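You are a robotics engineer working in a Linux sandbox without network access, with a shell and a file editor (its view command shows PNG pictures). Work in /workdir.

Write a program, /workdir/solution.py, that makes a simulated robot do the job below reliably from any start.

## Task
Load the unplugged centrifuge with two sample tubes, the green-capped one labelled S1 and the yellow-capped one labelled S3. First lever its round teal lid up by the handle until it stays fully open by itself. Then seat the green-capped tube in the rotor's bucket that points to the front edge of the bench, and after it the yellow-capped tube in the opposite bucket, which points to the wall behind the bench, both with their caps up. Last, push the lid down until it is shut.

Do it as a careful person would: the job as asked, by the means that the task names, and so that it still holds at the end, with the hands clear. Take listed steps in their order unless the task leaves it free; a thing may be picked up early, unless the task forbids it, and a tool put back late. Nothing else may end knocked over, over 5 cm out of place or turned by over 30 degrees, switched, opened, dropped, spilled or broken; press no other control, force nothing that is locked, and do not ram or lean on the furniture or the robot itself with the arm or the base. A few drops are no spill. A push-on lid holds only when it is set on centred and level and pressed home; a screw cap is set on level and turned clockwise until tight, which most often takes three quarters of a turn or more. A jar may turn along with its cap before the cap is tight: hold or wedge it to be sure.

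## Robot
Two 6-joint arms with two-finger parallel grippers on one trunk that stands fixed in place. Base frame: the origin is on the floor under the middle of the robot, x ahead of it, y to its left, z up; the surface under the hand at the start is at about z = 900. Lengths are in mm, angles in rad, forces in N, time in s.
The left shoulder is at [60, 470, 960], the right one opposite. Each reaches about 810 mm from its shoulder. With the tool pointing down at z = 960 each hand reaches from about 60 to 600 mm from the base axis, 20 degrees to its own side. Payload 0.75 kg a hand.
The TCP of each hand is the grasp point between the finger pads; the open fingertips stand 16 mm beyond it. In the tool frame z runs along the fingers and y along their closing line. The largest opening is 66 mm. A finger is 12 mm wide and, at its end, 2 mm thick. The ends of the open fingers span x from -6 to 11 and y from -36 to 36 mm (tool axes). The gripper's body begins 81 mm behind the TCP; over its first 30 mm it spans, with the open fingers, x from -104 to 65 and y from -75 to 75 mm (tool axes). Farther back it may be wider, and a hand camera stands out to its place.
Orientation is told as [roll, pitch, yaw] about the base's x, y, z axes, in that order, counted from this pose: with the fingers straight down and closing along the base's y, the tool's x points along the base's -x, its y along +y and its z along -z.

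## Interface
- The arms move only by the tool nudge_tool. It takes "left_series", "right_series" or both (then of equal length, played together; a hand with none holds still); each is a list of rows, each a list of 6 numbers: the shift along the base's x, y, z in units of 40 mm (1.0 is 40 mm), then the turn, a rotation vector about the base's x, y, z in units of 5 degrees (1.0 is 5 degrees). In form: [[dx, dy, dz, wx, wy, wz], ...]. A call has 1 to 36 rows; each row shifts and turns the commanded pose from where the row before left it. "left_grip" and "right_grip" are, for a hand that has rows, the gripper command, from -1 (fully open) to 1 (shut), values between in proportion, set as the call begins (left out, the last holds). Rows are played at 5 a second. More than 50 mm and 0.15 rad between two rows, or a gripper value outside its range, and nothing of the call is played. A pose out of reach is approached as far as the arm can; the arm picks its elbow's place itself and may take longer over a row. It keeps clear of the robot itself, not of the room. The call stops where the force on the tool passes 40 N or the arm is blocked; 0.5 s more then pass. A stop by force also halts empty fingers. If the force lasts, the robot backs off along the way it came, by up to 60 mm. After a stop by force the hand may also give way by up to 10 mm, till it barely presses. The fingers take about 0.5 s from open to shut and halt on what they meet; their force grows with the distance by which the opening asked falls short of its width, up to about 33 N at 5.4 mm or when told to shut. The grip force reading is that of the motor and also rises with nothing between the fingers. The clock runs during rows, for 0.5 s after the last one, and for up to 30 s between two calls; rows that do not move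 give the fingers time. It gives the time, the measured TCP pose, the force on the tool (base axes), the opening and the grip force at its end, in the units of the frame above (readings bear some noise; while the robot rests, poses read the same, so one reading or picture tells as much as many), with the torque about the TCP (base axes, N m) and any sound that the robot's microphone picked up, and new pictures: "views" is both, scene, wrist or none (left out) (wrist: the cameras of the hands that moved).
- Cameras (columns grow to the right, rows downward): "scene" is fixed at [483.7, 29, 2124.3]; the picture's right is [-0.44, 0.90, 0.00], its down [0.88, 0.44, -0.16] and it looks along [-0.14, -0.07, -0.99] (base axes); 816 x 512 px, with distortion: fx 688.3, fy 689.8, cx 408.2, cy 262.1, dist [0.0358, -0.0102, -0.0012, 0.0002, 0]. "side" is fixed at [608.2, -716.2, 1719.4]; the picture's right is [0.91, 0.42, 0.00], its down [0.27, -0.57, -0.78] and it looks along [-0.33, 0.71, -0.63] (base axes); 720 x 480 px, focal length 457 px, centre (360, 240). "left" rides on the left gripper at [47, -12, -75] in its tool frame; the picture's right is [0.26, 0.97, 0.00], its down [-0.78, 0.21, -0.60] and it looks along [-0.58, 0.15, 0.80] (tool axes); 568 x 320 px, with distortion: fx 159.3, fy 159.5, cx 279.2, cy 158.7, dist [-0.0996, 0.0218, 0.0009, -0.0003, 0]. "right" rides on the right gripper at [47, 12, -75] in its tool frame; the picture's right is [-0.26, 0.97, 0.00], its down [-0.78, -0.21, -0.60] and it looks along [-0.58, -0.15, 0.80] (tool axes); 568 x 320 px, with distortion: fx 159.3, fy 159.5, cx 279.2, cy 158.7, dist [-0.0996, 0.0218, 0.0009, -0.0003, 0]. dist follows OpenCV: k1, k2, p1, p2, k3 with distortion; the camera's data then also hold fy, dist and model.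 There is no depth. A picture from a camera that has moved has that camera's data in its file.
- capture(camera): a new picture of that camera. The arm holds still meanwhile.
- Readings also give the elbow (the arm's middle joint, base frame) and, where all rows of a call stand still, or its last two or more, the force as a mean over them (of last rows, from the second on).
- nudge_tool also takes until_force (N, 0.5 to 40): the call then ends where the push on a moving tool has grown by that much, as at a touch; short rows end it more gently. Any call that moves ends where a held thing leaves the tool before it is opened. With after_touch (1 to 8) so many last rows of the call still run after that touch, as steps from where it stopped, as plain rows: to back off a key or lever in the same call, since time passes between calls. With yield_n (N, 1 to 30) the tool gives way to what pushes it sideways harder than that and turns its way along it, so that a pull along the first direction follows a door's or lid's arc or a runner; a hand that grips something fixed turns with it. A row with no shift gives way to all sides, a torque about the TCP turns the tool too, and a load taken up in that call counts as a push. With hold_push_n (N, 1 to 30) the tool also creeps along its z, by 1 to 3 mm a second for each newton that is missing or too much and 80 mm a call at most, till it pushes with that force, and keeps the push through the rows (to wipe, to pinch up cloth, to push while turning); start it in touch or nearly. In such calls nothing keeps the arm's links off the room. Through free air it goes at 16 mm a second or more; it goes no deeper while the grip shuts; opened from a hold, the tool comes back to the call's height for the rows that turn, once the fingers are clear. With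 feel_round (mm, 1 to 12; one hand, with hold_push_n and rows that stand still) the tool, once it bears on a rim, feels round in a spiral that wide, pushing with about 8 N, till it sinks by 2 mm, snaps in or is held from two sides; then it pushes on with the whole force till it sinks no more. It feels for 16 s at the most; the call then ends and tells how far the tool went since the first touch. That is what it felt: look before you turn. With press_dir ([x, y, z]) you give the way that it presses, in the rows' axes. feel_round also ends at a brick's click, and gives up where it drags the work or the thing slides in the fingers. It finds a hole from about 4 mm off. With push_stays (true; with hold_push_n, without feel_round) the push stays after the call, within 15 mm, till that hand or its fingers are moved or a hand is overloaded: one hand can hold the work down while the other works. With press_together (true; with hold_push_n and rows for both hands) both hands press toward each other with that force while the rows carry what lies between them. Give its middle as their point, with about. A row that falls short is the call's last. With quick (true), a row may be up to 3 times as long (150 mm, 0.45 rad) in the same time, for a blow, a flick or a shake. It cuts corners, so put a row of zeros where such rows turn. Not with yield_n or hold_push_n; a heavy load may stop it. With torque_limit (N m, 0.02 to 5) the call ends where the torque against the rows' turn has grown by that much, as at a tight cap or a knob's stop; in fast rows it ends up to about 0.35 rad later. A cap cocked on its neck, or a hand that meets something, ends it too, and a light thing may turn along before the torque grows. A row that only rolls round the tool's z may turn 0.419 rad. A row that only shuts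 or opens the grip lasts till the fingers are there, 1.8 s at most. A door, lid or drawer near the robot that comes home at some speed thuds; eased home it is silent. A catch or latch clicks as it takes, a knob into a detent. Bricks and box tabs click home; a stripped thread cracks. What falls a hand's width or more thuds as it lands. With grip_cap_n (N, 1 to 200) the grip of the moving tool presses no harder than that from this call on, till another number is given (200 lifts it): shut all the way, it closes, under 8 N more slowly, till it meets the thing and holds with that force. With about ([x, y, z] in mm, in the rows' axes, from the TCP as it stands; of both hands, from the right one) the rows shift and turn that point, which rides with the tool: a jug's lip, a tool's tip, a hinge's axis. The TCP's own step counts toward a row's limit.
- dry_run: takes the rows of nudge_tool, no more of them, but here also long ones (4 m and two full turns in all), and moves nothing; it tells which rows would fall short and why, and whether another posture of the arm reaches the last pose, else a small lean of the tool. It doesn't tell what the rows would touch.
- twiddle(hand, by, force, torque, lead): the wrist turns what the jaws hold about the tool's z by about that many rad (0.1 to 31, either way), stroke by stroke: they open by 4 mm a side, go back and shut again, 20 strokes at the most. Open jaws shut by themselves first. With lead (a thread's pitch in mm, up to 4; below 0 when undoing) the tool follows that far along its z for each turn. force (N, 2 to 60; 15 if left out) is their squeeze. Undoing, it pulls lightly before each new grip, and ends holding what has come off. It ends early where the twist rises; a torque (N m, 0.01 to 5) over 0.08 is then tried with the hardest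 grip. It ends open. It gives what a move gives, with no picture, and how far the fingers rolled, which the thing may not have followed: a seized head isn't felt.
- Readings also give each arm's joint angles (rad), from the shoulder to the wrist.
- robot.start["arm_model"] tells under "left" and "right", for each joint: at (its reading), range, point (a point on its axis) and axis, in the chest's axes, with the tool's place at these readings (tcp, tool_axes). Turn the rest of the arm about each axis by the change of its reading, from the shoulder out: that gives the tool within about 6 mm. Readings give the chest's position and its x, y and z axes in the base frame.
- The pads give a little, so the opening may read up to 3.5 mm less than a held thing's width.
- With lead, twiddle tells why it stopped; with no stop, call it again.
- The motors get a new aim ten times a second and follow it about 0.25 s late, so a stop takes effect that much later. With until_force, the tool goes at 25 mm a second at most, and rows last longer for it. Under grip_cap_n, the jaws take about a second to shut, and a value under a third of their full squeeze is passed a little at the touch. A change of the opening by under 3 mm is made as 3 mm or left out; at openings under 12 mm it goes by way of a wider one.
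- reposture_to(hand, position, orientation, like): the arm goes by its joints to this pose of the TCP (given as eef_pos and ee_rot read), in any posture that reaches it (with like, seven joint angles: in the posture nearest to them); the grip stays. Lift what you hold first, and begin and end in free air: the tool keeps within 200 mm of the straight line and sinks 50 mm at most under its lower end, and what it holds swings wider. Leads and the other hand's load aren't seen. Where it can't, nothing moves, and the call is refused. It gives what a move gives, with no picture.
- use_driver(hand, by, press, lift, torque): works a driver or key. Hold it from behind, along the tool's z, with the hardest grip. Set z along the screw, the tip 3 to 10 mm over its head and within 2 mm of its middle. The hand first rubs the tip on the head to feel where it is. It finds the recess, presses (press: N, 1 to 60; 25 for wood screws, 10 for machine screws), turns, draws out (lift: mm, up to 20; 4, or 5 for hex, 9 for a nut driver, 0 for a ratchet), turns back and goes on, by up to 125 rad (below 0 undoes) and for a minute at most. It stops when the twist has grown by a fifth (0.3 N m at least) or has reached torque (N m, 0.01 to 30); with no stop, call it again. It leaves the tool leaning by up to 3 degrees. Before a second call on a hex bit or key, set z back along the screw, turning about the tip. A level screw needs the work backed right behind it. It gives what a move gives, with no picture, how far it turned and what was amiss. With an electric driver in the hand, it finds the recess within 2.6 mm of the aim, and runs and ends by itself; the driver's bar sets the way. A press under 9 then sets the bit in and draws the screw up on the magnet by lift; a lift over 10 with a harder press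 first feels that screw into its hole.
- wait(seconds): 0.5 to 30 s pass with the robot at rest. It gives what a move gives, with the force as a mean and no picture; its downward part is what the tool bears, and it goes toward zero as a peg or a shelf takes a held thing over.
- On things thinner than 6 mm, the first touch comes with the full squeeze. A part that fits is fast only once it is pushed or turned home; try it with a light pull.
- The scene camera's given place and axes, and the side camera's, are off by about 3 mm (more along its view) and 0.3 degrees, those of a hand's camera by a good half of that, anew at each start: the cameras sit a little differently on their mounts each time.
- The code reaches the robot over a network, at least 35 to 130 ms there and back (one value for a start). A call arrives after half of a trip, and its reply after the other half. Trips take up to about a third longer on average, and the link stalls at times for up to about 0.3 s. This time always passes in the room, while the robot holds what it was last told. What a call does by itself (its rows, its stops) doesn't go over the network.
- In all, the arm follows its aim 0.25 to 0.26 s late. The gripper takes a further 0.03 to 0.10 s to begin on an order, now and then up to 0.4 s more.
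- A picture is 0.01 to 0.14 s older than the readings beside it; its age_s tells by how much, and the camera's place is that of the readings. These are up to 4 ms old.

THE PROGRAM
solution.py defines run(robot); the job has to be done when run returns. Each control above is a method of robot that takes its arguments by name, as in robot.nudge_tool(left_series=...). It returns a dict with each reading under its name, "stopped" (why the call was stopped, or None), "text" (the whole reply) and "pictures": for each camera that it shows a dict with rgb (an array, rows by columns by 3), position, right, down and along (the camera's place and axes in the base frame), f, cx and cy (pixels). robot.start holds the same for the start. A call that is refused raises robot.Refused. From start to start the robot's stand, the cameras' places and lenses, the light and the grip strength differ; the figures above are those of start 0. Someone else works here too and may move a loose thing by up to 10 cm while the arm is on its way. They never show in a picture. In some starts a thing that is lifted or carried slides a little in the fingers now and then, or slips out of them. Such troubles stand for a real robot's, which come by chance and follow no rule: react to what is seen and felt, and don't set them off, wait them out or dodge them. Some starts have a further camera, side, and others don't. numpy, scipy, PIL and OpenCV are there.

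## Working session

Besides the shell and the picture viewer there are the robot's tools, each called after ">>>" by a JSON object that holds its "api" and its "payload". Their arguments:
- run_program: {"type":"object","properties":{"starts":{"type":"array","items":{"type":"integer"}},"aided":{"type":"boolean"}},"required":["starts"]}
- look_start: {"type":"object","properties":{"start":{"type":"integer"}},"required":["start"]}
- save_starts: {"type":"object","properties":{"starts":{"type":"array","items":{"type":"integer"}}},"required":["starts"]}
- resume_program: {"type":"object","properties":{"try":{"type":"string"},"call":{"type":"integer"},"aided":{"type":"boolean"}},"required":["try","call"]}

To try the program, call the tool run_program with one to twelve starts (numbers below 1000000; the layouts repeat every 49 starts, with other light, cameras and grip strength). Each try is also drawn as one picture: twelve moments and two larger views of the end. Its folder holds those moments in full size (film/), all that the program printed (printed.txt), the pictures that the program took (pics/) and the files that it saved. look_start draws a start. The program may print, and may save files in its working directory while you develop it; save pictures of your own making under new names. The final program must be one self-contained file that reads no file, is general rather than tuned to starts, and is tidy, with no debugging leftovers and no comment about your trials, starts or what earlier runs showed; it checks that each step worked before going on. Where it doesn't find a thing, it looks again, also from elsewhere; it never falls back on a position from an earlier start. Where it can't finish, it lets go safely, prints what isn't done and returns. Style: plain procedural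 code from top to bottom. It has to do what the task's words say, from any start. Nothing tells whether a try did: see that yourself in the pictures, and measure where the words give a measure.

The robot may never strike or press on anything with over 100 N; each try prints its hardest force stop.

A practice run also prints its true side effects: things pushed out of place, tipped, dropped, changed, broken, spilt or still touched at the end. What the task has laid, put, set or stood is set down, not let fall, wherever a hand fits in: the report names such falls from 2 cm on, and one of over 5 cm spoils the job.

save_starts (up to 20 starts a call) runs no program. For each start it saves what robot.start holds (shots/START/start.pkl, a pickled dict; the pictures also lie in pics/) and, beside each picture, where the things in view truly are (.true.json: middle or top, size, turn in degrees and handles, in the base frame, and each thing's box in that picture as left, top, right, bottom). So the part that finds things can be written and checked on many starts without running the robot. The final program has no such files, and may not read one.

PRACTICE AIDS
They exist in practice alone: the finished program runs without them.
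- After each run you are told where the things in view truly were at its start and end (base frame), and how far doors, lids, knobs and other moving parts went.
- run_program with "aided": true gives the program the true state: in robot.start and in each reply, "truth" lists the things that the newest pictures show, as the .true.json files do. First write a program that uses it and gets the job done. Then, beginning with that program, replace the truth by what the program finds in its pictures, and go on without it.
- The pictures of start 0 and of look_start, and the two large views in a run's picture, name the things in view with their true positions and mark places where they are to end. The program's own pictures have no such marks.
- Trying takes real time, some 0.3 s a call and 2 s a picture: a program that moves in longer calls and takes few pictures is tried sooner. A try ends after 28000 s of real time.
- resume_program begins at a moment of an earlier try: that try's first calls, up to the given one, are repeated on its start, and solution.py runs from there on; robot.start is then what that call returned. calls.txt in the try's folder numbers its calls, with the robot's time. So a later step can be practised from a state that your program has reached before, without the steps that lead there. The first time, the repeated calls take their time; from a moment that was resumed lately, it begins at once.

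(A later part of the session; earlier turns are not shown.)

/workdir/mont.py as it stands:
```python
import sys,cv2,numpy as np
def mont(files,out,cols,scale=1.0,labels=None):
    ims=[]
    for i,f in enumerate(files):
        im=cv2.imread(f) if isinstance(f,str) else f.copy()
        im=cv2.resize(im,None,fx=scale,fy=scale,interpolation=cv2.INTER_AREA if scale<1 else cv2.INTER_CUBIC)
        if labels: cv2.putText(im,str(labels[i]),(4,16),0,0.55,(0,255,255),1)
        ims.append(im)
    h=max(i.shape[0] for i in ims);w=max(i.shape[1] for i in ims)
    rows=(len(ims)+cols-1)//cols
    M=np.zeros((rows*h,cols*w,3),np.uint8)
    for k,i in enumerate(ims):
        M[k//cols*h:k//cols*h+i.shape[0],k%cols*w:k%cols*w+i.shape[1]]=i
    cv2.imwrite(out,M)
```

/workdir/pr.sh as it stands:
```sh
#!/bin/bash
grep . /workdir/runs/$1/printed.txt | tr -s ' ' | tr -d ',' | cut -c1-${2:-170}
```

View /workdir/m.png

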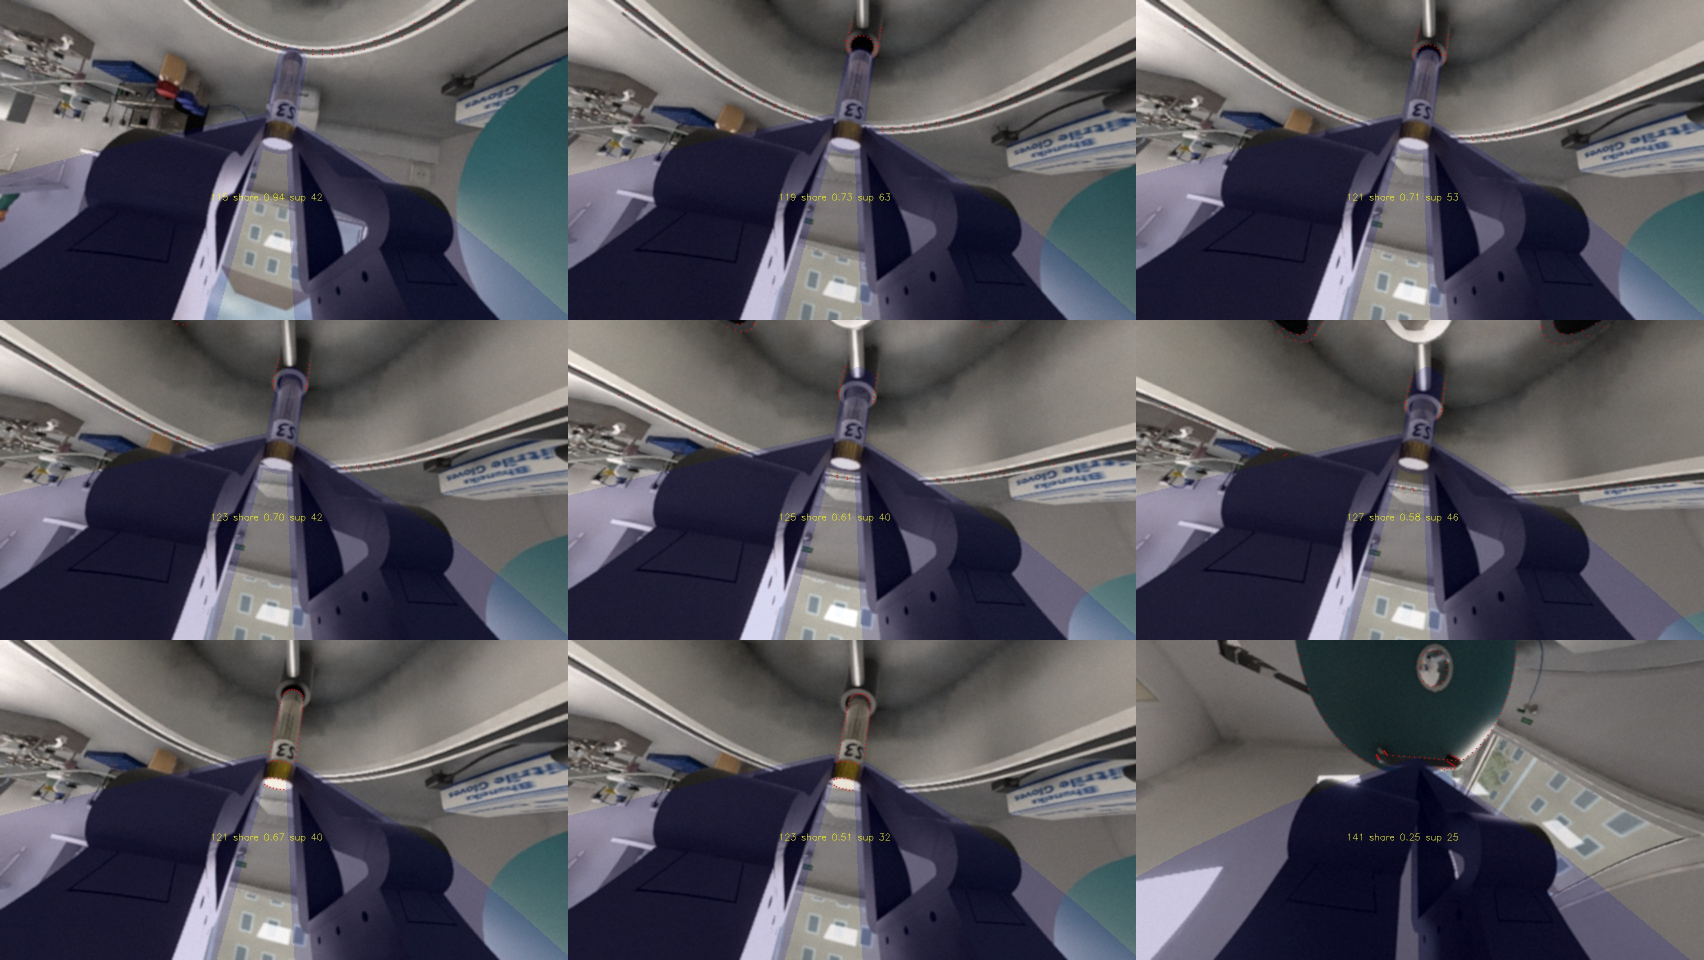

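>>> {"api": "run_program", "payload": {"starts": [2,3,4,7,8,9,10,11,13,19,20,36], "aided": true}}

```text
start 2: the program ran to its end; ended at 359 s after 193 calls; force stops 1, the hardest at 40 N; side effects: none; picture: runs/019_start2/film.png
truly, at the start (base frame, mm): centrifuge lid middle [540.0, 51.0, 1063.0], turned to -0.0 degrees (shut 0.0, open 100.0); sample tube middle [522.0, -200.0, 938.0], turned -90.0 degrees; sample tube middle [522.0, -320.0, 938.0], turned -90.0 degrees; notebook cover middle [490.0, 500.0, 912.0], turned to -0.0 degrees (shut 0.0, open 175.0); notebook middle [490.0, 500.0, 905.0], turned -90.0 degrees; tube cap middle [493.0, -320.0, 938.0], turned -90.0 degrees; bench centrifuge cord middle [557.0, 328.0, 911.0]; tube cap middle [493.0, -200.0, 938.0], turned -90.0 degrees; tube stand middle [540.0, -260.0, 915.0], turned -90.0 degrees; marker pen middle [650.0, 500.0, 909.0], turned -90.0 degrees
truly, at the end (base frame, mm): centrifuge lid middle [540.0, 51.0, 1063.0], turned to -0.0 degrees (shut 0.0, open 100.0); sample tube middle [484.0, 52.0, 1012.0], turned -127.0 degrees; left centrifuge bucket top [485.0, 52.0, 980.0], turned -2.0 degrees; sample tube middle [595.0, 49.0, 1012.0], turned -125.0 degrees; notebook cover middle [490.0, 500.0, 912.0], turned to -0.0 degrees (shut 0.0, open 175.0); notebook middle [490.0, 500.0, 905.0], turned -90.0 degrees; tube stand middle [539.0, -260.0, 915.0], turned -90.0 degrees; bench centrifuge cord middle [557.0, 328.0, 911.0]
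truly, parts that move: centrifuge lid turns from 0 (shut) to 100 (open) degrees: -0 at the start, -0 to 100 on the way, -0 at the end; notebook cover turns from 0 (shut) to 175 (open) degrees: -0 at the start, -0 to -0 on the way, -0 at the end; centrifuge rotor turns from 0 (shut) to 360 (open) degrees: -0 at the start, -3.4 to 1.5 on the way, -2.3 at the end; centrifuge start button slides from 0 (shut) to 3 (open) mm: -0 at the start, -0 to -0 on the way, -0 at the end; centrifuge stop button slides from 0 (shut) to 3 (open) mm: -0 at the start, -0 to -0 on the way, -0 at the end; centrifuge mains switch turns from -12 (shut) to 12 (open) degrees: -12 at the start, -12 to -12 on the way, -12 at the end; lid lock bolt slides from 0 (shut) to 20 (open) mm: -0 at the start, -0 to -0 on the way, -0 at the end

start 3: the program ran to its end; ended at 486 s after 275 calls; force stops 0; side effects: none; picture: runs/019_start3/film.png
truly, at the start (base frame, mm): centrifuge lid middle [440.0, 51.0, 1063.0], turned to -0.0 degrees (shut 0.0, open 100.0); sample tube middle [422.0, -200.0, 938.0], turned -90.0 degrees; left centrifuge bucket top [385.0, 50.0, 980.0], turned 0.0 degrees; sample tube middle [422.0, -320.0, 938.0], turned -90.0 degrees; notebook cover middle [390.0, 500.0, 912.0], turned to -0.0 degrees (shut 0.0, open 175.0); notebook middle [390.0, 500.0, 905.0], turned -90.0 degrees; tube cap middle [393.0, -320.0, 938.0], turned -90.0 degrees; bench centrifuge cord middle [457.0, 328.0, 911.0]; tube stand middle [440.0, -260.0, 915.0], turned -90.0 degrees; marker pen middle [550.0, 500.0, 909.0], turned -90.0 degrees; tube cap middle [393.0, -200.0, 938.0], turned -90.0 degrees
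truly, at the end (base frame, mm): centrifuge lid middle [440.0, 51.0, 1063.0], turned to -0.0 degrees (shut 0.0, open 100.0); sample tube middle [385.0, 54.0, 1012.0], turned -114.0 degrees; sample tube middle [495.0, 47.0, 1012.0], turned -95.0 degrees; notebook cover middle [390.0, 500.0, 912.0], turned to -0.0 degrees (shut 0.0, open 175.0); notebook middle [390.0, 500.0, 905.0], turned -90.0 degrees; tube stand middle [440.0, -260.0, 915.0], turned -90.0 degrees; bench centrifuge cord middle [457.0, 328.0, 911.0]; marker pen middle [550.0, 500.0, 909.0], turned -90.0 degrees
truly, parts that move: centrifuge lid turns from 0 (shut) to 100 (open) degrees: -0 at the start, -0 to 100 on the way, -0 at the end; notebook cover turns from 0 (shut) to 175 (open) degrees: -0 at the start, -0 to -0 on the way, -0 at the end; centrifuge rotor turns from 0 (shut) to 360 (open) degrees: -0 at the start, -4.3 to 3.9 on the way, -3.9 at the end; centrifuge start button slides from 0 (shut) to 3 (open) mm: -0 at the start, -0 to -0 on the way, -0 at the end; centrifuge stop button slides from 0 (shut) to 3 (open) mm: -0 at the start, -0 to -0 on the way, -0 at the end; centrifuge mains switch turns from -12 (shut) to 12 (open) degrees: -12 at the start, -12 to -12 on the way, -12 at the end; lid lock bolt slides from 0 (shut) to 20 (open) mm: -0 at the start, -0 to -0 on the way, -0 at the end

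start 4: the program ran to its end; ended at 302 s after 149 calls; force stops 0; side effects: none; picture: runs/019_start4/film.png
truly, at the start (base frame, mm): centrifuge lid middle [440.0, 151.0, 1063.0], turned to -0.0 degrees (shut 0.0, open 100.0); sample tube middle [422.0, -100.0, 938.0], turned -90.0 degrees; sample tube middle [422.0, -220.0, 938.0], turned -90.0 degrees; notebook cover middle [390.0, 600.0, 912.0], turned to -0.0 degrees (shut 0.0, open 175.0); bench centrifuge cord middle [457.0, 428.0, 911.0]; notebook middle [390.0, 600.0, 905.0], turned -90.0 degrees; tube cap middle [393.0, -220.0, 938.0], turned -90.0 degrees; marker pen middle [550.0, 600.0, 909.0], turned -90.0 degrees; centrifuge rotor middle [440.0, 150.0, 994.0], turned to -0.0 degrees (shut 0.0, open 360.0); bench centrifuge middle [440.0, 152.0, 976.0], turned 0.0 degrees; gas manifold middle [622.0, -615.0, 994.0], turned -90.0 degrees; tube stand middle [440.0, -160.0, 915.0], turned -90.0 degrees; vial head middle [669.0, -583.0, 998.0], turned -90.0 degrees; vial head middle [661.0, -646.0, 1000.0], turned -90.0 degrees; tube cap middle [393.0, -100.0, 938.0], turned -90.0 degrees
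truly, at the end (base frame, mm): centrifuge lid middle [440.0, 151.0, 1063.0], turned to -0.0 degrees (shut 0.0, open 100.0); sample tube middle [385.0, 151.0, 1012.0], turned -124.0 degrees; sample tube middle [496.0, 148.0, 1012.0], turned -122.0 degrees; notebook cover middle [390.0, 600.0, 912.0], turned to -0.0 degrees (shut 0.0, open 175.0); bench centrifuge cord middle [457.0, 428.0, 911.0]; notebook middle [390.0, 600.0, 905.0], turned -90.0 degrees; tube cap middle [385.0, 151.0, 1042.0], turned -124.0 degrees; gas manifold middle [622.0, -615.0, 994.0], turned -90.0 degrees; tube stand middle [440.0, -160.0, 915.0], turned -90.0 degrees; centrifuge rotor middle [440.0, 150.0, 994.0], turned to -1.6 degrees (shut 0.0, open 360.0); tube cap middle [496.0, 148.0, 1042.0], turned -122.0 degrees; marker pen middle [550.0, 600.0, 909.0], turned -90.0 degrees; vial head middle [669.0, -583.0, 998.0], turned -90.0 degrees; vial head middle [661.0, -646.0, 1000.0], turned -90.0 degrees; bench centrifuge middle [440.0, 152.0, 976.0], turned 0.0 degrees
truly, parts that move: centrifuge lid turns from 0 (shut) to 100 (open) degrees: -0 at the start, -0 to 100 on the way, -0 at the end; notebook cover turns from 0 (shut) to 175 (open) degrees: -0 at the start, -0 to -0 on the way, -0 at the end; centrifuge rotor turns from 0 (shut) to 360 (open) degrees: -0 at the start, -1.6 to -0 on the way, -1.6 at the end; centrifuge start button slides from 0 (shut) to 3 (open) mm: -0 at the start, -0 to -0 on the way, -0 at the end; centrifuge stop button slides from 0 (shut) to 3 (open) mm: -0 at the start, -0 to -0 on the way, -0 at the end; centrifuge mains switch turns from -12 (shut) to 12 (open) degrees: -12 at the start, -12 to -12 on the way, -12 at the end; lid lock bolt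 slides from 0 (shut) to 20 (open) mm: -0 at the start, -0 to -0 on the way, -0 at the end

start 7: the program ran to its end; ended at 324 s after 161 calls; force stops 0; side effects: none; picture: runs/019_start7/film.png
truly, at the start (base frame, mm): centrifuge lid middle [440.0, 151.0, 1063.0], turned to -0.0 degrees (shut 0.0, open 100.0); sample tube middle [422.0, -100.0, 938.0], turned -90.0 degrees; sample tube middle [422.0, -220.0, 938.0], turned -90.0 degrees; notebook cover middle [390.0, 600.0, 912.0], turned to -0.0 degrees (shut 0.0, open 175.0); bench centrifuge cord middle [457.0, 428.0, 911.0]; notebook middle [390.0, 600.0, 905.0], turned -90.0 degrees; tube cap middle [393.0, -220.0, 938.0], turned -90.0 degrees; marker pen middle [550.0, 600.0, 909.0], turned -90.0 degrees; centrifuge rotor middle [440.0, 150.0, 994.0], turned to -0.0 degrees (shut 0.0, open 360.0); bench centrifuge middle [440.0, 152.0, 976.0], turned 0.0 degrees; gas manifold middle [622.0, -615.0, 994.0], turned -90.0 degrees; tube stand middle [440.0, -160.0, 915.0], turned -90.0 degrees; vial head middle [669.0, -583.0, 998.0], turned -90.0 degrees; vial head middle [661.0, -646.0, 1000.0], turned -90.0 degrees; tube cap middle [393.0, -100.0, 938.0], turned -90.0 degrees
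truly, at the end (base frame, mm): centrifuge lid middle [440.0, 151.0, 1063.0], turned to -0.0 degrees (shut 0.0, open 100.0); sample tube middle [384.0, 149.0, 1012.0], turned -123.0 degrees; sample tube middle [496.0, 151.0, 1012.0], turned -120.0 degrees; notebook cover middle [390.0, 600.0, 912.0], turned to -0.0 degrees (shut 0.0, open 175.0); bench centrifuge cord middle [457.0, 428.0, 911.0]; notebook middle [390.0, 600.0, 905.0], turned -90.0 degrees; tube cap middle [384.0, 149.0, 1042.0], turned -123.0 degrees; gas manifold middle [622.0, -615.0, 994.0], turned -90.0 degrees; tube cap middle [496.0, 151.0, 1042.0], turned -120.0 degrees; centrifuge rotor middle [440.0, 150.0, 994.0], turned to 0.7 degrees (shut 0.0, open 360.0); marker pen middle [550.0, 600.0, 909.0], turned -90.0 degrees; vial head middle [669.0, -583.0, 998.0], turned -90.0 degrees; tube stand middle [440.0, -160.0, 915.0], turned -90.0 degrees; bench centrifuge middle [440.0, 152.0, 976.0], turned 0.0 degrees; vial head middle [661.0, -646.0, 1000.0], turned -90.0 degrees
truly, parts that move: centrifuge lid turns from 0 (shut) to 100 (open) degrees: -0 at the start, -0 to 99.8 on the way, -0 at the end; notebook cover turns from 0 (shut) to 175 (open) degrees: -0 at the start, -0 to -0 on the way, -0 at the end; centrifuge rotor turns from 0 (shut) to 360 (open) degrees: -0 at the start, -0 to 0.7 on the way, 0.7 at the end; centrifuge start button slides from 0 (shut) to 3 (open) mm: -0 at the start, -0 to -0 on the way, -0 at the end; centrifuge stop button slides from 0 (shut) to 3 (open) mm: -0 at the start, -0 to -0 on the way, -0 at the end; centrifuge mains switch turns from -12 (shut) to 12 (open) degrees: -12 at the start, -12 to -12 on the way, -12 at the end; lid lock bolt slides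 from 0 (shut) to 20 (open) mm: -0 at the start, -0 to -0 on the way, -0 at the end

start 8: the program ran to its end; ended at 336 s after 171 calls; force stops 1, the hardest at 40 N; side effects: none; picture: runs/019_start8/film.png
truly, at the start (base frame, mm): centrifuge lid middle [540.0, 51.0, 1063.0], turned to -0.0 degrees (shut 0.0, open 100.0); sample tube middle [522.0, -200.0, 938.0], turned -90.0 degrees; sample tube middle [522.0, -320.0, 938.0], turned -90.0 degrees; notebook cover middle [490.0, 500.0, 912.0], turned to -0.0 degrees (shut 0.0, open 175.0); notebook middle [490.0, 500.0, 905.0], turned -90.0 degrees; tube cap middle [493.0, -320.0, 938.0], turned -90.0 degrees; bench centrifuge cord middle [557.0, 328.0, 911.0]; tube cap middle [493.0, -200.0, 938.0], turned -90.0 degrees; tube stand middle [540.0, -260.0, 915.0], turned -90.0 degrees; marker pen middle [650.0, 500.0, 909.0], turned -90.0 degrees
truly, at the end (base frame, mm): centrifuge lid middle [540.0, 51.0, 1063.0], turned to -0.0 degrees (shut 0.0, open 100.0); sample tube middle [485.0, 45.0, 1012.0], turned -118.0 degrees; left centrifuge bucket top [485.0, 45.0, 980.0], turned 5.0 degrees; sample tube middle [595.0, 56.0, 1012.0], turned -122.0 degrees; notebook cover middle [490.0, 500.0, 912.0], turned to -0.0 degrees (shut 0.0, open 175.0); notebook middle [490.0, 500.0, 905.0], turned -90.0 degrees; tube stand middle [541.0, -260.0, 915.0], turned -90.0 degrees; bench centrifuge cord middle [557.0, 328.0, 911.0]
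truly, parts that move: centrifuge lid turns from 0 (shut) to 100 (open) degrees: -0 at the start, -0 to 100 on the way, -0 at the end; notebook cover turns from 0 (shut) to 175 (open) degrees: -0 at the start, -0 to -0 on the way, -0 at the end; centrifuge rotor turns from 0 (shut) to 360 (open) degrees: -0 at the start, -0.5 to 8 on the way, 5.3 at the end; centrifuge mains switch turns from -12 (shut) to 12 (open) degrees: -12 at the start, -12 to -12 on the way, -12 at the end; lid lock bolt slides from 0 (shut) to 20 (open) mm: -0 at the start, -0 to -0 on the way, -0 at the end; centrifuge start button slides from 0 (shut) to 3 (open) mm: -0 at the start, -0 to -0 on the way, -0 at the end; centrifuge stop button slides from 0 (shut) to 3 (open) mm: -0 at the start, -0 to -0 on the way, -0 at the end

start 9: the program ran to its end; ended at 321 s after 166 calls; force stops 0; side effects: none; picture: runs/019_start9/film.png
truly, at the start (base frame, mm): centrifuge lid middle [440.0, 51.0, 1063.0], turned to -0.0 degrees (shut 0.0, open 100.0); sample tube middle [422.0, -200.0, 938.0], turned -90.0 degrees; left centrifuge bucket top [385.0, 50.0, 980.0], turned 0.0 degrees; sample tube middle [422.0, -320.0, 938.0], turned -90.0 degrees; notebook cover middle [390.0, 500.0, 912.0], turned to -0.0 degrees (shut 0.0, open 175.0); notebook middle [390.0, 500.0, 905.0], turned -90.0 degrees; tube cap middle [393.0, -320.0, 938.0], turned -90.0 degrees; bench centrifuge cord middle [457.0, 328.0, 911.0]; tube stand middle [440.0, -260.0, 915.0], turned -90.0 degrees; marker pen middle [550.0, 500.0, 909.0], turned -90.0 degrees; tube cap middle [393.0, -200.0, 938.0], turned -90.0 degrees
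truly, at the end (base frame, mm): centrifuge lid middle [440.0, 51.0, 1063.0], turned to -0.0 degrees (shut 0.0, open 100.0); sample tube middle [384.0, 51.0, 1012.0], turned -114.0 degrees; sample tube middle [495.0, 50.0, 1012.0], turned -122.0 degrees; notebook cover middle [390.0, 500.0, 912.0], turned to -0.0 degrees (shut 0.0, open 175.0); notebook middle [390.0, 500.0, 905.0], turned -90.0 degrees; tube stand middle [440.0, -260.0, 915.0], turned -90.0 degrees; bench centrifuge cord middle [457.0, 328.0, 911.0]; marker pen middle [550.0, 500.0, 909.0], turned -90.0 degrees
truly, parts that move: centrifuge lid turns from 0 (shut) to 100 (open) degrees: -0 at the start, -0 to 100 on the way, -0 at the end; notebook cover turns from 0 (shut) to 175 (open) degrees: -0 at the start, -0 to -0 on the way, -0 at the end; centrifuge rotor turns from 0 (shut) to 360 (open) degrees: -0 at the start, -0.2 to -0 on the way, -0.2 at the end; centrifuge start button slides from 0 (shut) to 3 (open) mm: -0 at the start, -0 to -0 on the way, -0 at the end; centrifuge stop button slides from 0 (shut) to 3 (open) mm: -0 at the start, -0 to -0 on the way, -0 at the end; centrifuge mains switch turns from -12 (shut) to 12 (open) degrees: -12 at the start, -12 to -12 on the way, -12 at the end; lid lock bolt slides from 0 (shut) to 20 (open) mm: -0 at the start, -0 to -0 on the way, -0 at the end

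start 10: the program ran to its end; ended at 269 s after 146 calls; force stops 1, the hardest at 40 N; side effects: none; picture: runs/019_start10/film.png
truly, at the start (base frame, mm): centrifuge lid middle [440.0, 151.0, 1063.0], turned to -0.0 degrees (shut 0.0, open 100.0); sample tube middle [422.0, -100.0, 938.0], turned -90.0 degrees; sample tube middle [422.0, -220.0, 938.0], turned -90.0 degrees; notebook cover middle [390.0, 600.0, 912.0], turned to -0.0 degrees (shut 0.0, open 175.0); bench centrifuge cord middle [457.0, 428.0, 911.0]; notebook middle [390.0, 600.0, 905.0], turned -90.0 degrees; tube cap middle [393.0, -220.0, 938.0], turned -90.0 degrees; marker pen middle [550.0, 600.0, 909.0], turned -90.0 degrees; centrifuge rotor middle [440.0, 150.0, 994.0], turned to -0.0 degrees (shut 0.0, open 360.0); bench centrifuge middle [440.0, 152.0, 976.0], turned 0.0 degrees; gas manifold middle [622.0, -615.0, 994.0], turned -90.0 degrees; vial head middle [669.0, -583.0, 998.0], turned -90.0 degrees; tube stand middle [440.0, -160.0, 915.0], turned -90.0 degrees; vial head middle [661.0, -646.0, 1000.0], turned -90.0 degrees; tube cap middle [393.0, -100.0, 938.0], turned -90.0 degrees; vial head middle [647.0, -707.0, 995.0], turned -90.0 degrees
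truly, at the end (base frame, mm): centrifuge lid middle [440.0, 313.0, 1187.0], turned to 100.0 degrees (shut 0.0, open 100.0); sample tube middle [365.0, 142.0, 979.0], turned -171.0 degrees; left centrifuge bucket top [385.0, 153.0, 980.0], turned -3.0 degrees; sample tube middle [422.0, -222.0, 938.0], turned -90.0 degrees; right centrifuge bucket top [495.0, 147.0, 980.0], turned -3.0 degrees; tube cap middle [368.0, 112.0, 979.0], turned -171.0 degrees; centrifuge rotor middle [440.0, 150.0, 994.0], turned to -3.1 degrees (shut 0.0, open 360.0); bench centrifuge middle [440.0, 152.0, 976.0], turned 0.0 degrees; centrifuge start button middle [470.0, 18.0, 942.0], slid to -0.0 (shut 0.0, open 3.0); centrifuge stop button middle [498.0, 18.0, 942.0], slid to -0.0 (shut 0.0, open 3.0); tube cap middle [393.0, -222.0, 938.0], turned -90.0 degrees; centrifuge mains switch middle [535.0, 16.0, 941.0], turned to -12.0 degrees (shut -12.0, open 12.0); gas manifold middle [622.0, -615.0, 994.0], turned -90.0 degrees; tube stand middle [440.0, -160.0, 915.0], turned -90.0 degrees; vial head middle [669.0, -583.0, 998.0], turned -90.0 degrees; vial head middle [661.0, -646.0, 1000.0], turned -90.0 degrees
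truly, parts that move: centrifuge lid turns from 0 (shut) to 100 (open) degrees: -0 at the start, -0 to 100 on the way, 100 at the end; notebook cover turns from 0 (shut) to 175 (open) degrees: -0 at the start, -0 to -0 on the way, -0 at the end; centrifuge rotor turns from 0 (shut) to 360 (open) degrees: -0 at the start, -5.6 to 0.5 on the way, -3.1 at the end; centrifuge start button slides from 0 (shut) to 3 (open) mm: -0 at the start, -0 to -0 on the way, -0 at the end; centrifuge stop button slides from 0 (shut) to 3 (open) mm: -0 at the start, -0 to -0 on the way, -0 at the end; centrifuge mains switch turns from -12 (shut) to 12 (open) degrees: -12 at the start, -12 to -12 on the way, -12 at the end; lid lock bolt slides from 0 (shut) to 20 (open) mm: -0 at the start, -0 to -0 on the way, -0 at the end

start 11: the program ran to its end; ended at 319 s after 162 calls; force stops 1, the hardest at 40 N; side effects: none; picture: runs/019_start11/film.png
truly, at the start (base frame, mm): centrifuge lid middle [540.0, 51.0, 1063.0], turned to -0.0 degrees (shut 0.0, open 100.0); sample tube middle [522.0, -200.0, 938.0], turned -90.0 degrees; sample tube middle [522.0, -320.0, 938.0], turned -90.0 degrees; notebook cover middle [490.0, 500.0, 912.0], turned to -0.0 degrees (shut 0.0, open 175.0); notebook middle [490.0, 500.0, 905.0], turned -90.0 degrees; tube cap middle [493.0, -320.0, 938.0], turned -90.0 degrees; bench centrifuge cord middle [557.0, 328.0, 911.0]; tube cap middle [493.0, -200.0, 938.0], turned -90.0 degrees; tube stand middle [540.0, -260.0, 915.0], turned -90.0 degrees; marker pen middle [650.0, 500.0, 909.0], turned -90.0 degrees
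truly, at the end (base frame, mm): centrifuge lid middle [540.0, 51.0, 1063.0], turned to -0.0 degrees (shut 0.0, open 100.0); sample tube middle [484.0, 50.0, 1012.0], turned -108.0 degrees; left centrifuge bucket top [485.0, 50.0, 980.0], turned 0.0 degrees; sample tube middle [595.0, 51.0, 1012.0], turned -121.0 degrees; notebook cover middle [490.0, 500.0, 912.0], turned to -0.0 degrees (shut 0.0, open 175.0); notebook middle [490.0, 500.0, 905.0], turned -90.0 degrees; tube stand middle [540.0, -260.0, 915.0], turned -90.0 degrees; bench centrifuge cord middle [557.0, 328.0, 911.0]
truly, parts that move: centrifuge lid turns from 0 (shut) to 100 (open) degrees: -0 at the start, -0 to 100 on the way, -0 at the end; notebook cover turns from 0 (shut) to 175 (open) degrees: -0 at the start, -0 to -0 on the way, -0 at the end; centrifuge rotor turns from 0 (shut) to 360 (open) degrees: -0 at the start, -1.6 to 0.6 on the way, 0.2 at the end; centrifuge mains switch turns from -12 (shut) to 12 (open) degrees: -12 at the start, -12 to -12 on the way, -12 at the end; centrifuge start button slides from 0 (shut) to 3 (open) mm: -0 at the start, -0 to -0 on the way, -0 at the end; lid lock bolt slides from 0 (shut) to 20 (open) mm: -0 at the start, -0 to -0 on the way, -0 at the end; centrifuge stop button slides from 0 (shut) to 3 (open) mm: -0 at the start, -0 to -0 on the way, -0 at the end

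start 13: the program ran to its end; ended at 306 s after 152 calls; force stops 0; side effects: none; picture: runs/019_start13/film.png
truly, at the start (base frame, mm): centrifuge lid middle [440.0, 151.0, 1063.0], turned to -0.0 degrees (shut 0.0, open 100.0); sample tube middle [422.0, -100.0, 938.0], turned -90.0 degrees; sample tube middle [422.0, -220.0, 938.0], turned -90.0 degrees; notebook cover middle [390.0, 600.0, 912.0], turned to -0.0 degrees (shut 0.0, open 175.0); bench centrifuge cord middle [457.0, 428.0, 911.0]; notebook middle [390.0, 600.0, 905.0], turned -90.0 degrees; tube cap middle [393.0, -220.0, 938.0], turned -90.0 degrees; marker pen middle [550.0, 600.0, 909.0], turned -90.0 degrees; centrifuge rotor middle [440.0, 150.0, 994.0], turned to -0.0 degrees (shut 0.0, open 360.0); bench centrifuge middle [440.0, 152.0, 976.0], turned 0.0 degrees; gas manifold middle [622.0, -615.0, 994.0], turned -90.0 degrees; tube stand middle [440.0, -160.0, 915.0], turned -90.0 degrees; vial head middle [669.0, -583.0, 998.0], turned -90.0 degrees; vial head middle [661.0, -646.0, 1000.0], turned -90.0 degrees; tube cap middle [393.0, -100.0, 938.0], turned -90.0 degrees
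truly, at the end (base frame, mm): centrifuge lid middle [440.0, 151.0, 1063.0], turned to -0.0 degrees (shut 0.0, open 100.0); sample tube middle [385.0, 149.0, 1012.0], turned -114.0 degrees; sample tube middle [496.0, 151.0, 1012.0], turned -122.0 degrees; notebook cover middle [390.0, 600.0, 912.0], turned to -0.0 degrees (shut 0.0, open 175.0); bench centrifuge cord middle [457.0, 428.0, 911.0]; notebook middle [390.0, 600.0, 905.0], turned -90.0 degrees; tube cap middle [385.0, 149.0, 1042.0], turned -114.0 degrees; tube cap middle [496.0, 151.0, 1042.0], turned -122.0 degrees; centrifuge rotor middle [440.0, 150.0, 994.0], turned to 1.7 degrees (shut 0.0, open 360.0); gas manifold middle [622.0, -615.0, 994.0], turned -90.0 degrees; marker pen middle [550.0, 600.0, 909.0], turned -90.0 degrees; tube stand middle [440.0, -160.0, 915.0], turned -90.0 degrees; vial head middle [669.0, -583.0, 998.0], turned -90.0 degrees; bench centrifuge middle [440.0, 152.0, 976.0], turned 0.0 degrees; vial head middle [661.0, -646.0, 1000.0], turned -90.0 degrees
truly, parts that move: centrifuge lid turns from 0 (shut) to 100 (open) degrees: -0 at the start, -0 to 99.7 on the way, -0 at the end; notebook cover turns from 0 (shut) to 175 (open) degrees: -0 at the start, -0 to -0 on the way, -0 at the end; centrifuge rotor turns from 0 (shut) to 360 (open) degrees: -0 at the start, -0 to 2.1 on the way, 1.7 at the end; centrifuge start button slides from 0 (shut) to 3 (open) mm: -0 at the start, -0 to -0 on the way, -0 at the end; centrifuge stop button slides from 0 (shut) to 3 (open) mm: -0 at the start, -0 to -0 on the way, -0 at the end; centrifuge mains switch turns from -12 (shut) to 12 (open) degrees: -12 at the start, -12 to -12 on the way, -12 at the end; lid lock bolt slides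 from 0 (shut) to 20 (open) mm: -0 at the start, -0 to -0 on the way, -0 at the end

start 19: the program ran to its end; ended at 314 s after 153 calls; force stops 0; side effects: none; picture: runs/019_start19/film.png
truly, at the start (base frame, mm): centrifuge lid middle [590.0, 101.0, 1063.0], turned to -0.0 degrees (shut 0.0, open 100.0); sample tube middle [572.0, -150.0, 938.0], turned -90.0 degrees; sample tube middle [572.0, -270.0, 938.0], turned -90.0 degrees; notebook cover middle [540.0, 550.0, 912.0], turned to -0.0 degrees (shut 0.0, open 175.0); notebook middle [540.0, 550.0, 905.0], turned -90.0 degrees; tube cap middle [543.0, -270.0, 938.0], turned -90.0 degrees; bench centrifuge cord middle [607.0, 378.0, 911.0]
truly, at the end (base frame, mm): centrifuge lid middle [590.0, 101.0, 1063.0], turned to -0.0 degrees (shut 0.0, open 100.0); sample tube middle [535.0, 102.0, 1012.0], turned -125.0 degrees; left centrifuge bucket top [535.0, 101.0, 980.0], turned -1.0 degrees; sample tube middle [645.0, 99.0, 1012.0], turned -122.0 degrees; notebook cover middle [540.0, 550.0, 912.0], turned to -0.0 degrees (shut 0.0, open 175.0); notebook middle [540.0, 550.0, 905.0], turned -90.0 degrees; bench centrifuge cord middle [607.0, 378.0, 911.0]
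truly, parts that move: centrifuge lid turns from 0 (shut) to 100 (open) degrees: -0 at the start, -0 to 100 on the way, -0 at the end; notebook cover turns from 0 (shut) to 175 (open) degrees: -0 at the start, -0 to -0 on the way, -0 at the end; centrifuge rotor turns from 0 (shut) to 360 (open) degrees: -0 at the start, -1.3 to 0.2 on the way, -1.3 at the end; centrifuge start button slides from 0 (shut) to 3 (open) mm: -0 at the start, -0 to -0 on the way, -0 at the end; centrifuge stop button slides from 0 (shut) to 3 (open) mm: -0 at the start, -0 to -0 on the way, -0 at the end; centrifuge mains switch turns from -12 (shut) to 12 (open) degrees: -12 at the start, -12 to -12 on the way, -12 at the end

start 20: the program ran to its end; ended at 510 s after 293 calls; force stops 3, the hardest at 40 N; side effects: none; picture: runs/019_start20/film.png
truly, at the start (base frame, mm): centrifuge lid middle [540.0, 51.0, 1063.0], turned to -0.0 degrees (shut 0.0, open 100.0); sample tube middle [522.0, -200.0, 938.0], turned -90.0 degrees; sample tube middle [522.0, -320.0, 938.0], turned -90.0 degrees; notebook cover middle [490.0, 500.0, 912.0], turned to -0.0 degrees (shut 0.0, open 175.0); notebook middle [490.0, 500.0, 905.0], turned -90.0 degrees; tube cap middle [493.0, -320.0, 938.0], turned -90.0 degrees; bench centrifuge cord middle [557.0, 328.0, 911.0]; tube cap middle [493.0, -200.0, 938.0], turned -90.0 degrees; tube stand middle [540.0, -260.0, 915.0], turned -90.0 degrees; marker pen middle [650.0, 500.0, 909.0], turned -90.0 degrees
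truly, at the end (base frame, mm): centrifuge lid middle [540.0, 51.0, 1063.0], turned to -0.0 degrees (shut 0.0, open 100.0); sample tube middle [485.0, 48.0, 1012.0], turned -122.0 degrees; left centrifuge bucket top [485.0, 49.0, 980.0], turned 2.0 degrees; sample tube middle [595.0, 51.0, 1012.0], turned -103.0 degrees; notebook cover middle [490.0, 500.0, 912.0], turned to -0.0 degrees (shut 0.0, open 175.0); notebook middle [490.0, 500.0, 905.0], turned -90.0 degrees; tube stand middle [539.0, -261.0, 915.0], turned -90.0 degrees; bench centrifuge cord middle [557.0, 328.0, 911.0]
truly, parts that move: centrifuge lid turns from 0 (shut) to 100 (open) degrees: -0 at the start, -0 to 100 on the way, -0 at the end; notebook cover turns from 0 (shut) to 175 (open) degrees: -0 at the start, -0 to -0 on the way, -0 at the end; centrifuge rotor turns from 0 (shut) to 360 (open) degrees: -0 at the start, -6.7 to 2.7 on the way, 1.4 at the end; centrifuge mains switch turns from -12 (shut) to 12 (open) degrees: -12 at the start, -12 to -12 on the way, -12 at the end; lid lock bolt slides from 0 (shut) to 20 (open) mm: -0 at the start, -0 to -0 on the way, -0 at the end; centrifuge start button slides from 0 (shut) to 3 (open) mm: -0 at the start, -0 to -0 on the way, -0 at the end; centrifuge stop button slides from 0 (shut) to 3 (open) mm: -0 at the start, -0 to -0 on the way, -0 at the end

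start 36: the program ran to its end; ended at 338 s after 170 calls; force stops 1, the hardest at 40 N; side effects: none; picture: runs/019_start36/film.png
truly, at the start (base frame, mm): centrifuge lid middle [540.0, 51.0, 1063.0], turned to -0.0 degrees (shut 0.0, open 100.0); sample tube middle [522.0, -200.0, 938.0], turned -90.0 degrees; sample tube middle [522.0, -320.0, 938.0], turned -90.0 degrees; notebook cover middle [490.0, 500.0, 912.0], turned to -0.0 degrees (shut 0.0, open 175.0); notebook middle [490.0, 500.0, 905.0], turned -90.0 degrees; tube cap middle [493.0, -320.0, 938.0], turned -90.0 degrees; bench centrifuge cord middle [557.0, 328.0, 911.0]; tube cap middle [493.0, -200.0, 938.0], turned -90.0 degrees; tube stand middle [540.0, -260.0, 915.0], turned -90.0 degrees; marker pen middle [650.0, 500.0, 909.0], turned -90.0 degrees
truly, at the end (base frame, mm): centrifuge lid middle [540.0, 51.0, 1063.0], turned to -0.0 degrees (shut 0.0, open 100.0); sample tube middle [485.0, 49.0, 1012.0], turned -122.0 degrees; left centrifuge bucket top [485.0, 49.0, 980.0], turned 1.0 degrees; sample tube middle [595.0, 52.0, 1012.0], turned -125.0 degrees; notebook cover middle [490.0, 500.0, 912.0], turned to -0.0 degrees (shut 0.0, open 175.0); notebook middle [490.0, 500.0, 905.0], turned -90.0 degrees; tube stand middle [540.0, -258.0, 915.0], turned -90.0 degrees; bench centrifuge cord middle [557.0, 328.0, 911.0]
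truly, parts that move: centrifuge lid turns from 0 (shut) to 100 (open) degrees: -0 at the start, -0 to 100 on the way, -0 at the end; notebook cover turns from 0 (shut) to 175 (open) degrees: -0 at the start, -0 to -0 on the way, -0 at the end; centrifuge rotor turns from 0 (shut) to 360 (open) degrees: -0 at the start, -0.2 to 1.9 on the way, 0.9 at the end; centrifuge start button slides from 0 (shut) to 3 (open) mm: -0 at the start, -0 to -0 on the way, -0 at the end; centrifuge stop button slides from 0 (shut) to 3 (open) mm: -0 at the start, -0 to -0 on the way, -0 at the end; centrifuge mains switch turns from -12 (shut) to 12 (open) degrees: -12 at the start, -12 to -12 on the way, -12 at the end; lid lock bolt slides from 0 (shut) to 20 (open) mm: -0 at the start, -0 to -0 on the way, -0 at the end
```

```bash
cd /workdir; ./pr.sh 019_start10 200 | sed -n '/CHECKPOINT green/,$p' | sed 's/ q \[.*//; s/offsets.*//' | head -90
```

```text
CHECKPOINT green 24
 fit[25] share 0.74 sup 95 [ 1.1 -0.1 0.1]
 fit[28] share 0.77 sup 104 [ 0.3 0.5 -0. -1.5 -0.6 -0.7]
 believe r [3.5 3.4 0.9] [-3.2 -3.4 -0.2] 
 fit[29] share 0.83 sup 92 [-0. 0.1 -0. -0.2 -0. -0. ]
 believe r [-0.1 0.4 -0.1] [-0.1 -0. 0. ] 
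 fit[29] share 0.56 sup 43 [-0.1 0.1 -0.5]
 fit[31] share 0.75 sup 62 [ 0.3 -0.4 0.1 0.2 -0. -0.2]
 believe r [ 0.8 -1.2 0.2] [ 0. -0.1 -0.2] 
 fit[31] share 0.47 sup 41 [ 0.1 -0. 0.1]
 fit[35] share 0.70 sup 47 [ 0.1 -0.2 0.1 0.6 0.2 0.2]
 believe r [ 0.4 -0.7 0.2] [0.4 0.1 0.1] 
 fit[35] share 0.49 sup 43 [-0.1 0. -0.1]
[37] gripped r t 94.3 [ 439.5 -101. 949.2] err [ 0.5 -0.7 -1.3] [ 0.7 -0.8 0.2] F [-3. -3. 4.] gap 14.8
 fit[39] share 0.52 sup 35 [-0.5 -0.1 -0.4 -0.2 -0.1]
 fit[43] share 0.63 sup 56 [-0.3 0.4 0.6 -0.1 -0.2]
 believe r [-1.2 4.6 5.6] [-0.4 0.2 -0.4] 
[43] miss 58.8 r t 105.2 [ 440.8 -63.1 1078.5] err [ 19.6 -25.3 -12. ] [-1.2 0.4 -0.5] F [15. 8. 0.] gap 14.8
 fit[45] share 0.65 sup 57 [-0.2 -0.3 -0.3 0. -0.1]
 believe r [-0.1 0. -1.5] [-0.2 -0.2 -0.2] 
[45] miss 25.8 r t 107.6 [ 422.3 -37.3 1088.2] err [ 13.8 -18.4 -12.1] [-1. 0.3 -0.5] F [ 7. 2. -4.] gap 14.8
 fit[50] share 0.63 sup 55 [ 0.1 -0.2 -0.6 0.1 0.1]
 believe r [ 0.7 -0.3 -0.9] [ 0.1 -0.3 0.3] 
[50] miss 3.0 r t 113.4 [ 410.1 -20.2 1098.2] err [ 1.7 -0.6 -2.4] [-0. -0.4 0.1] F [12. 9. 1.] gap 14.8
 fit[52] share 0.65 sup 57 [-0. -0. 0. -0. -0.]
 believe r [-0.2 -0.1 -0.1] [-0.1 0.1 -0.1] 
[52] miss 1.3 r t 115.2 [ 407.9 -19.4 1099.1] err [-0.5 0.3 -1.5] [0. 0.5 0.2] F [-1. 0. -8.] gap 14.8
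[53] gripped l t 118.7 [ 372.1 6.6 1133.6] F [-5. 4. 1.] gap 18.2
 fit[56] share 0.66 sup 40 [ 0.3 0.4 0.6 0.1 -0. ]
 fit[60] share 0.60 sup 123 [ 0.1 -0.1 -0.1 0.7 -0.4 0.4 -0.8]
 believe l [ 0.6 -0.3 -0.1] [ 1.1 -0.9 -0.2] 
 fit[60] share 0.50 sup 31 [ 1.4 0.2 -0.8 0. 0.3]
[60] foot [12.9 -4. 82.9] seen [-0.6 0.6 2.3] 0.50 l t 132.6 [ 380.9 150.6 1162.5] F [ 2. -2. -7.] gap 18.2
 fit[63] share 0.59 sup 132 [ 0.2 -0.1 0.1 0.3 0.5 -0.1 0.2]
 believe l [ 0.6 -0.1 0.4] [ 0.2 0.3 -0.1] 
 fit[63] share 0.50 sup 30 [ 1.4 -0. -0.7 0.4 0.3]
[63] foot [ 2.3 1.8 12.5] seen [0. 0. 0.] 0.50 l t 138.5 [ 382.8 152.1 1095.8] F [ 1. -3. 6.] gap 18.2
 fit[65] share 0.56 sup 117 [ 0.1 0. -0.1 -0. -0. 0. -0. ]
 believe l [ 0.2 0.1 -0.2] [ 0. -0. 0.] 
 fit[65] share 0.53 sup 32 [ 1.1 0.3 -0.7 -0.1 0.8]
[65] foot [ 0.9 -0.6 3.8] seen [1.4 0.3 0.7] 0.53 l t 141.9 [ 381.9 150.8 1087.2] F [-1. 3. 2.] gap 18.2
 fit[67] share 0.56 sup 115 [ 0.1 -0. -0.1 0. 0. -0. 0. ]
 believe l [ 0.2 0. -0.1] [ 0. 0. -0.] 
 fit[67] share 0.56 sup 34 [ 1. 0.2 -0.7 -0. 0.7]
[67] foot [0.7 0. 3.2] seen [1.3 0.3 0.8] 0.56 l t 145.2 [ 381.8 151.2 1086.6] F [-2. 4. -2.] gap 18.2
 fit[69] share 0.56 sup 114 [-0.1 -0. 0.1 -0. 0. -0.1 0.2]
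 believe l [-0.2 -0.1 0.2] [-0. 0. -0.1] 
 fit[69] share 0.54 sup 33 [ 1.3 0.4 -0.8 -0.2 1.3]
[69] foot [ 3.8 -0.7 0. ] seen [ 2.4 0. -0.2] 0.54 l t 148.5 [ 383.5 150.8 1083.3] F [ 8. -10. 15.] gap 18.2
 fit[71] share 0.58 sup 113 [ 0. -0.2 -0.1 0. -0. 0.6 -1.5]
 believe l [ 0. -0.4 -0.1] [-0. -0. 0.4] 
 fit[71] share 0.47 sup 29 [ 1.3 0.2 -0.9 -0. 1.1]
[71] foot [-0.2 -0.6 0.7] seen [2. 0.3 0.5] 0.47 l t 151.5 [ 380.9 152.5 1084.1] F [-4. 10. -6.] gap 18.2
 fit[73] share 0.58 sup 118 [-0. 0.1 0.1 0. 0. -0.2 0.5]
 believe l [-0. 0.2 0.3] [ 0. -0. -0.1] 
 fit[73] share 0.48 sup 30 [ 1. 0.4 -0.8 -0.3 1.5]
[73] foot [-1. -1.6 -1.3] seen [0. 0. 0.] 0.48 l t 154.8 [ 382.2 150.2 1083.3] F [ 6. -11. 16.] gap 18.2
 fit[75] share 0.57 sup 110 [ 0. -0.1 -0. 0. 0.1 0.2 -0.6]
 believe l [ 0.1 -0.2 -0.1] [0. 0.1 0.2] 
 fit[75] share 0.53 sup 34 [ 1.4 0.2 -0.3 -0.1 0.7]
[75] foot [-5.1 0.4 1.1] seen [0.1 0.2 0.6] 0.53 l t 157.9 [ 379.8 152.5 1085.6] F [-7. 11. -6.] gap 18.2
 fit[77] share 0.60 sup 117 [-0.1 0. -0. 0. -0.1 0. -0.1]
 believe l [-0.3 -0.1 -0.1] [-0. -0. 0.] 
 fit[77] share 0.50 sup 32 [ 1.3 0.3 -0.2 -0.1 0.6]
[77] foot [-4.9 -0.2 6.2] seen [0. 0.1 0.6] 0.50 l t 161.0 [ 380. 151.9 1090.7] F [-7. 11. -8.] gap 18.2
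 fit[79] share 0.57 sup 121 [ 0. 0. 0. -0.1 -0.1 0. -0.1]
 believe l [0.1 0. 0. ] [-0. -0.1 0. ] 
 fit[79] share 0.54 sup 32 [ 1.4 -0.1 -0.3 0.2 0.6]
[79] foot [ 0.2 -1.2 4.7] seen [0. 0.4 0.6] 0.54 l t 164.4 [ 382.9 150.6 1089.2] F [-4. 6. 0.] gap 17.9
 fit[81] share 0.57 sup 118 [ 0. -0. 0. 0. 0. -0. -0.]
 believe l [ 0. -0. 0.] [-0. 0. -0.] 
 fit[81] share 0.54 sup 32 [ 1.6 -0. -0.3 0.1 0.7]
[81] foot [ 0.3 -0.9 4.2] seen [0. 0.3 0.7] 0.54 l t 167.6 [ 383. 150.7 1088.7] F [ 0. -1. 3.] gap 17.9
 fit[83] share 0.56 sup 115 [ 0.1 0.1 0. -0. 0.1 -0.2 0.5]
 believe l [0.2 0.3 0.1] [-0. 0. -0.1] 
 fit[83] share 0.49 sup 30 [ 0.9 0.4 -0.2 -0.3 1.1]
[83] foot [ 4.8 -0.7 -1.9] seen [ 1.9 -0.5 -1.4] 0.49 l t 170.8 [ 385.6 150.4 1082.5] F [ 6. -7. 12.] gap 17.9
 fit[85] share 0.59 sup 118 [-0.2 -0.1 -0. -0. -0.1 0.4 -1.1]
 believe l [-0.4 -0.4 -0.1] [-0. -0.1 0.3] 
 fit[85] share 0.47 sup 30 [ 0.8 0.7 -0.2 -0.5 1. ]
[85] foot [-0.4 -1. 0.8] seen [ 1.7 -0.5 -1.3] 0.47 l t 173.8 [ 381.7 151.1 1085.2] F [-6. 10. -7.] gap 17.9
 fit[87] share 0.57 sup 122 [ 0.2 -0. -0.1 0.1 0.1 -0.1 0.2]
 believe l [ 0.4 -0. -0.1] [ 0.1 0. -0.1] 
 fit[87] share 0.48 sup 30 [ 0.8 0.6 -0.2 -0.5 1. ]
[87] foot [-0.3 -1.1 7.3] seen [ 1.7 -0.6 -1.2] 0.48 l t 176.9 [ 381.9 150.5 1091.8] F [-6. 8. -6.] gap 17.9
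 fit[89] share 0.57 sup 119 [-0. 0. 0.1 -0. 0. -0. 0.1]
 believe l [-0.1 0.1 0.2] [-0. 0. -0.] 
 fit[89] share 0.47 sup 29 [ 0.8 0.4 -0.1 -0.2 1.1]
[89] foot [0.3 0.9 5.2] seen [ 1.8 -0.1 -1.7] 0.47 l t 180.3 [ 382.4 152.1 1089.7] F [ 1. -1. 6.] gap 17.9
 fit[91] share 0.56 sup 114 [ 0. 0.1 -0.1 -0. -0.1 -0.1 0.3]
```

```bash
cd /workdir && ./pr.sh 019_start10 200 | sed -n '/fit\[91/,$p' | grep -v "believe\|fit\[" | sed 's/ q \[.*//; s/offsets.*//' | head -50; cat > fz.py <<'E'
import sys,glob,cv2
from mont import mont
run=sys.argv[1];fs=[];x0,y0,x1,y1=map(int,sys.argv[2].split(','));lab=[]
for a in sys.argv[3:]:
    n,_,k=a.partition(':')
    g=sorted(glob.glob(f'runs/{run}/fit_{int(n):03d}_*'))
    for f in ([g[int(k)]] if k else g): fs.append(cv2.imread(f)[y0:y1,x0:x1]);lab.append(a)
cols=min(len(fs),max(1,int(1500/(x1-x0)/1.5)))
mont(fs,'m.png',cols,1.5,lab)
E
python fz.py 019_start10 480,50,680,330 52 56 60:1 63:1 65:1 69:1 73:1 75:1 83:1 87:1
```

```text
[91] foot [-0.1 0. -1.4] seen [0. 0. 0.] 0.49 l t 183.6 [ 384.6 150.1 1082.5] F [ 6. -6. 13.] gap 17.9
[93] foot [ 3.6 -1.3 -2.3] seen [ 1.5 0.1 -1.8] 0.40 l t 187.0 [ 386.3 149.6 1081.5] F [ 9. -9. 18.] gap 17.7
[95] foot [ 3. -0.1 -3.5] seen [0. 0. 0.] 0.43 l t 190.3 [ 385. 151.1 1080.7] F [11. -9. 24.] gap 17.7
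[97] foot [ 0.1 1.6 -17.1] seen [-0.9 0.2 0.8] 0.33 l t 194.1 [ 381.8 152.5 1067.1] F [ 8. -8. 23.] gap 15.1
[99] foot [ 2.8 0.3 -18.8] seen [-5.8 2.1 5. ] 0.37 l t 197.2 [ 382.1 151.2 1065.3] F [ 10. -10. 30.] gap 14.6
[101] foot [ 4.5 -0.3 -21.1] seen [-5.1 -1.5 3.9] 0.29 l t 200.2 [ 382.2 152.3 1062.9] F [ 12. -12. 36.] gap 14.3
 [102] t=203.0 stopped in row 3 (left hand): the force on the tool passed its limit at 40 N (the readings are from after the stop); the commanded pose is now the measured one 
[103] foot [ 5.2 -0.5 -21.8] seen [-6.3 4.7 7.8] 0.28 l t 203.0 [ 382.6 152.5 1062.2] F [-0. 3. -4.] gap 14.3
[105] foot [5.4 0.7 6.5] seen [0. 0. 0.] 0.43 l t 205.9 [ 381.7 151.3 1092.3] F [-4. 8. -7.] gap 14.3
[107] foot [ 0.5 -0.4 5.1] seen [ 1.4 0.2 -1.7] 0.41 l t 209.3 [ 378.2 150.8 1091.1] F [-2. 6. -5.] gap 14.3
[109] foot [ 1.7 -1.8 -7.4] seen [0. 0. 0.] 0.41 l t 212.5 [ 377. 151.1 1078.9] F [ 2. -4. 6.] gap 14.3
[111] foot [ 0.2 -0.4 -20.6] seen [ 2.3 0.8 -3. ] 0.23 l t 215.9 [ 375.4 152.7 1065.6] F [ 4. -6. 6.] gap 14.3
[113] foot [ -0.6 1.1 -28.8] seen [ 0.9 2.2 -1. ] 0.20 l t 219.0 [ 374.2 153.3 1057.4] F [ 4. -4. 6.] gap 14.3
Not done: seat the green-capped tube seat the yellow-capped tube shut the lid
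real 708 calls 146
```

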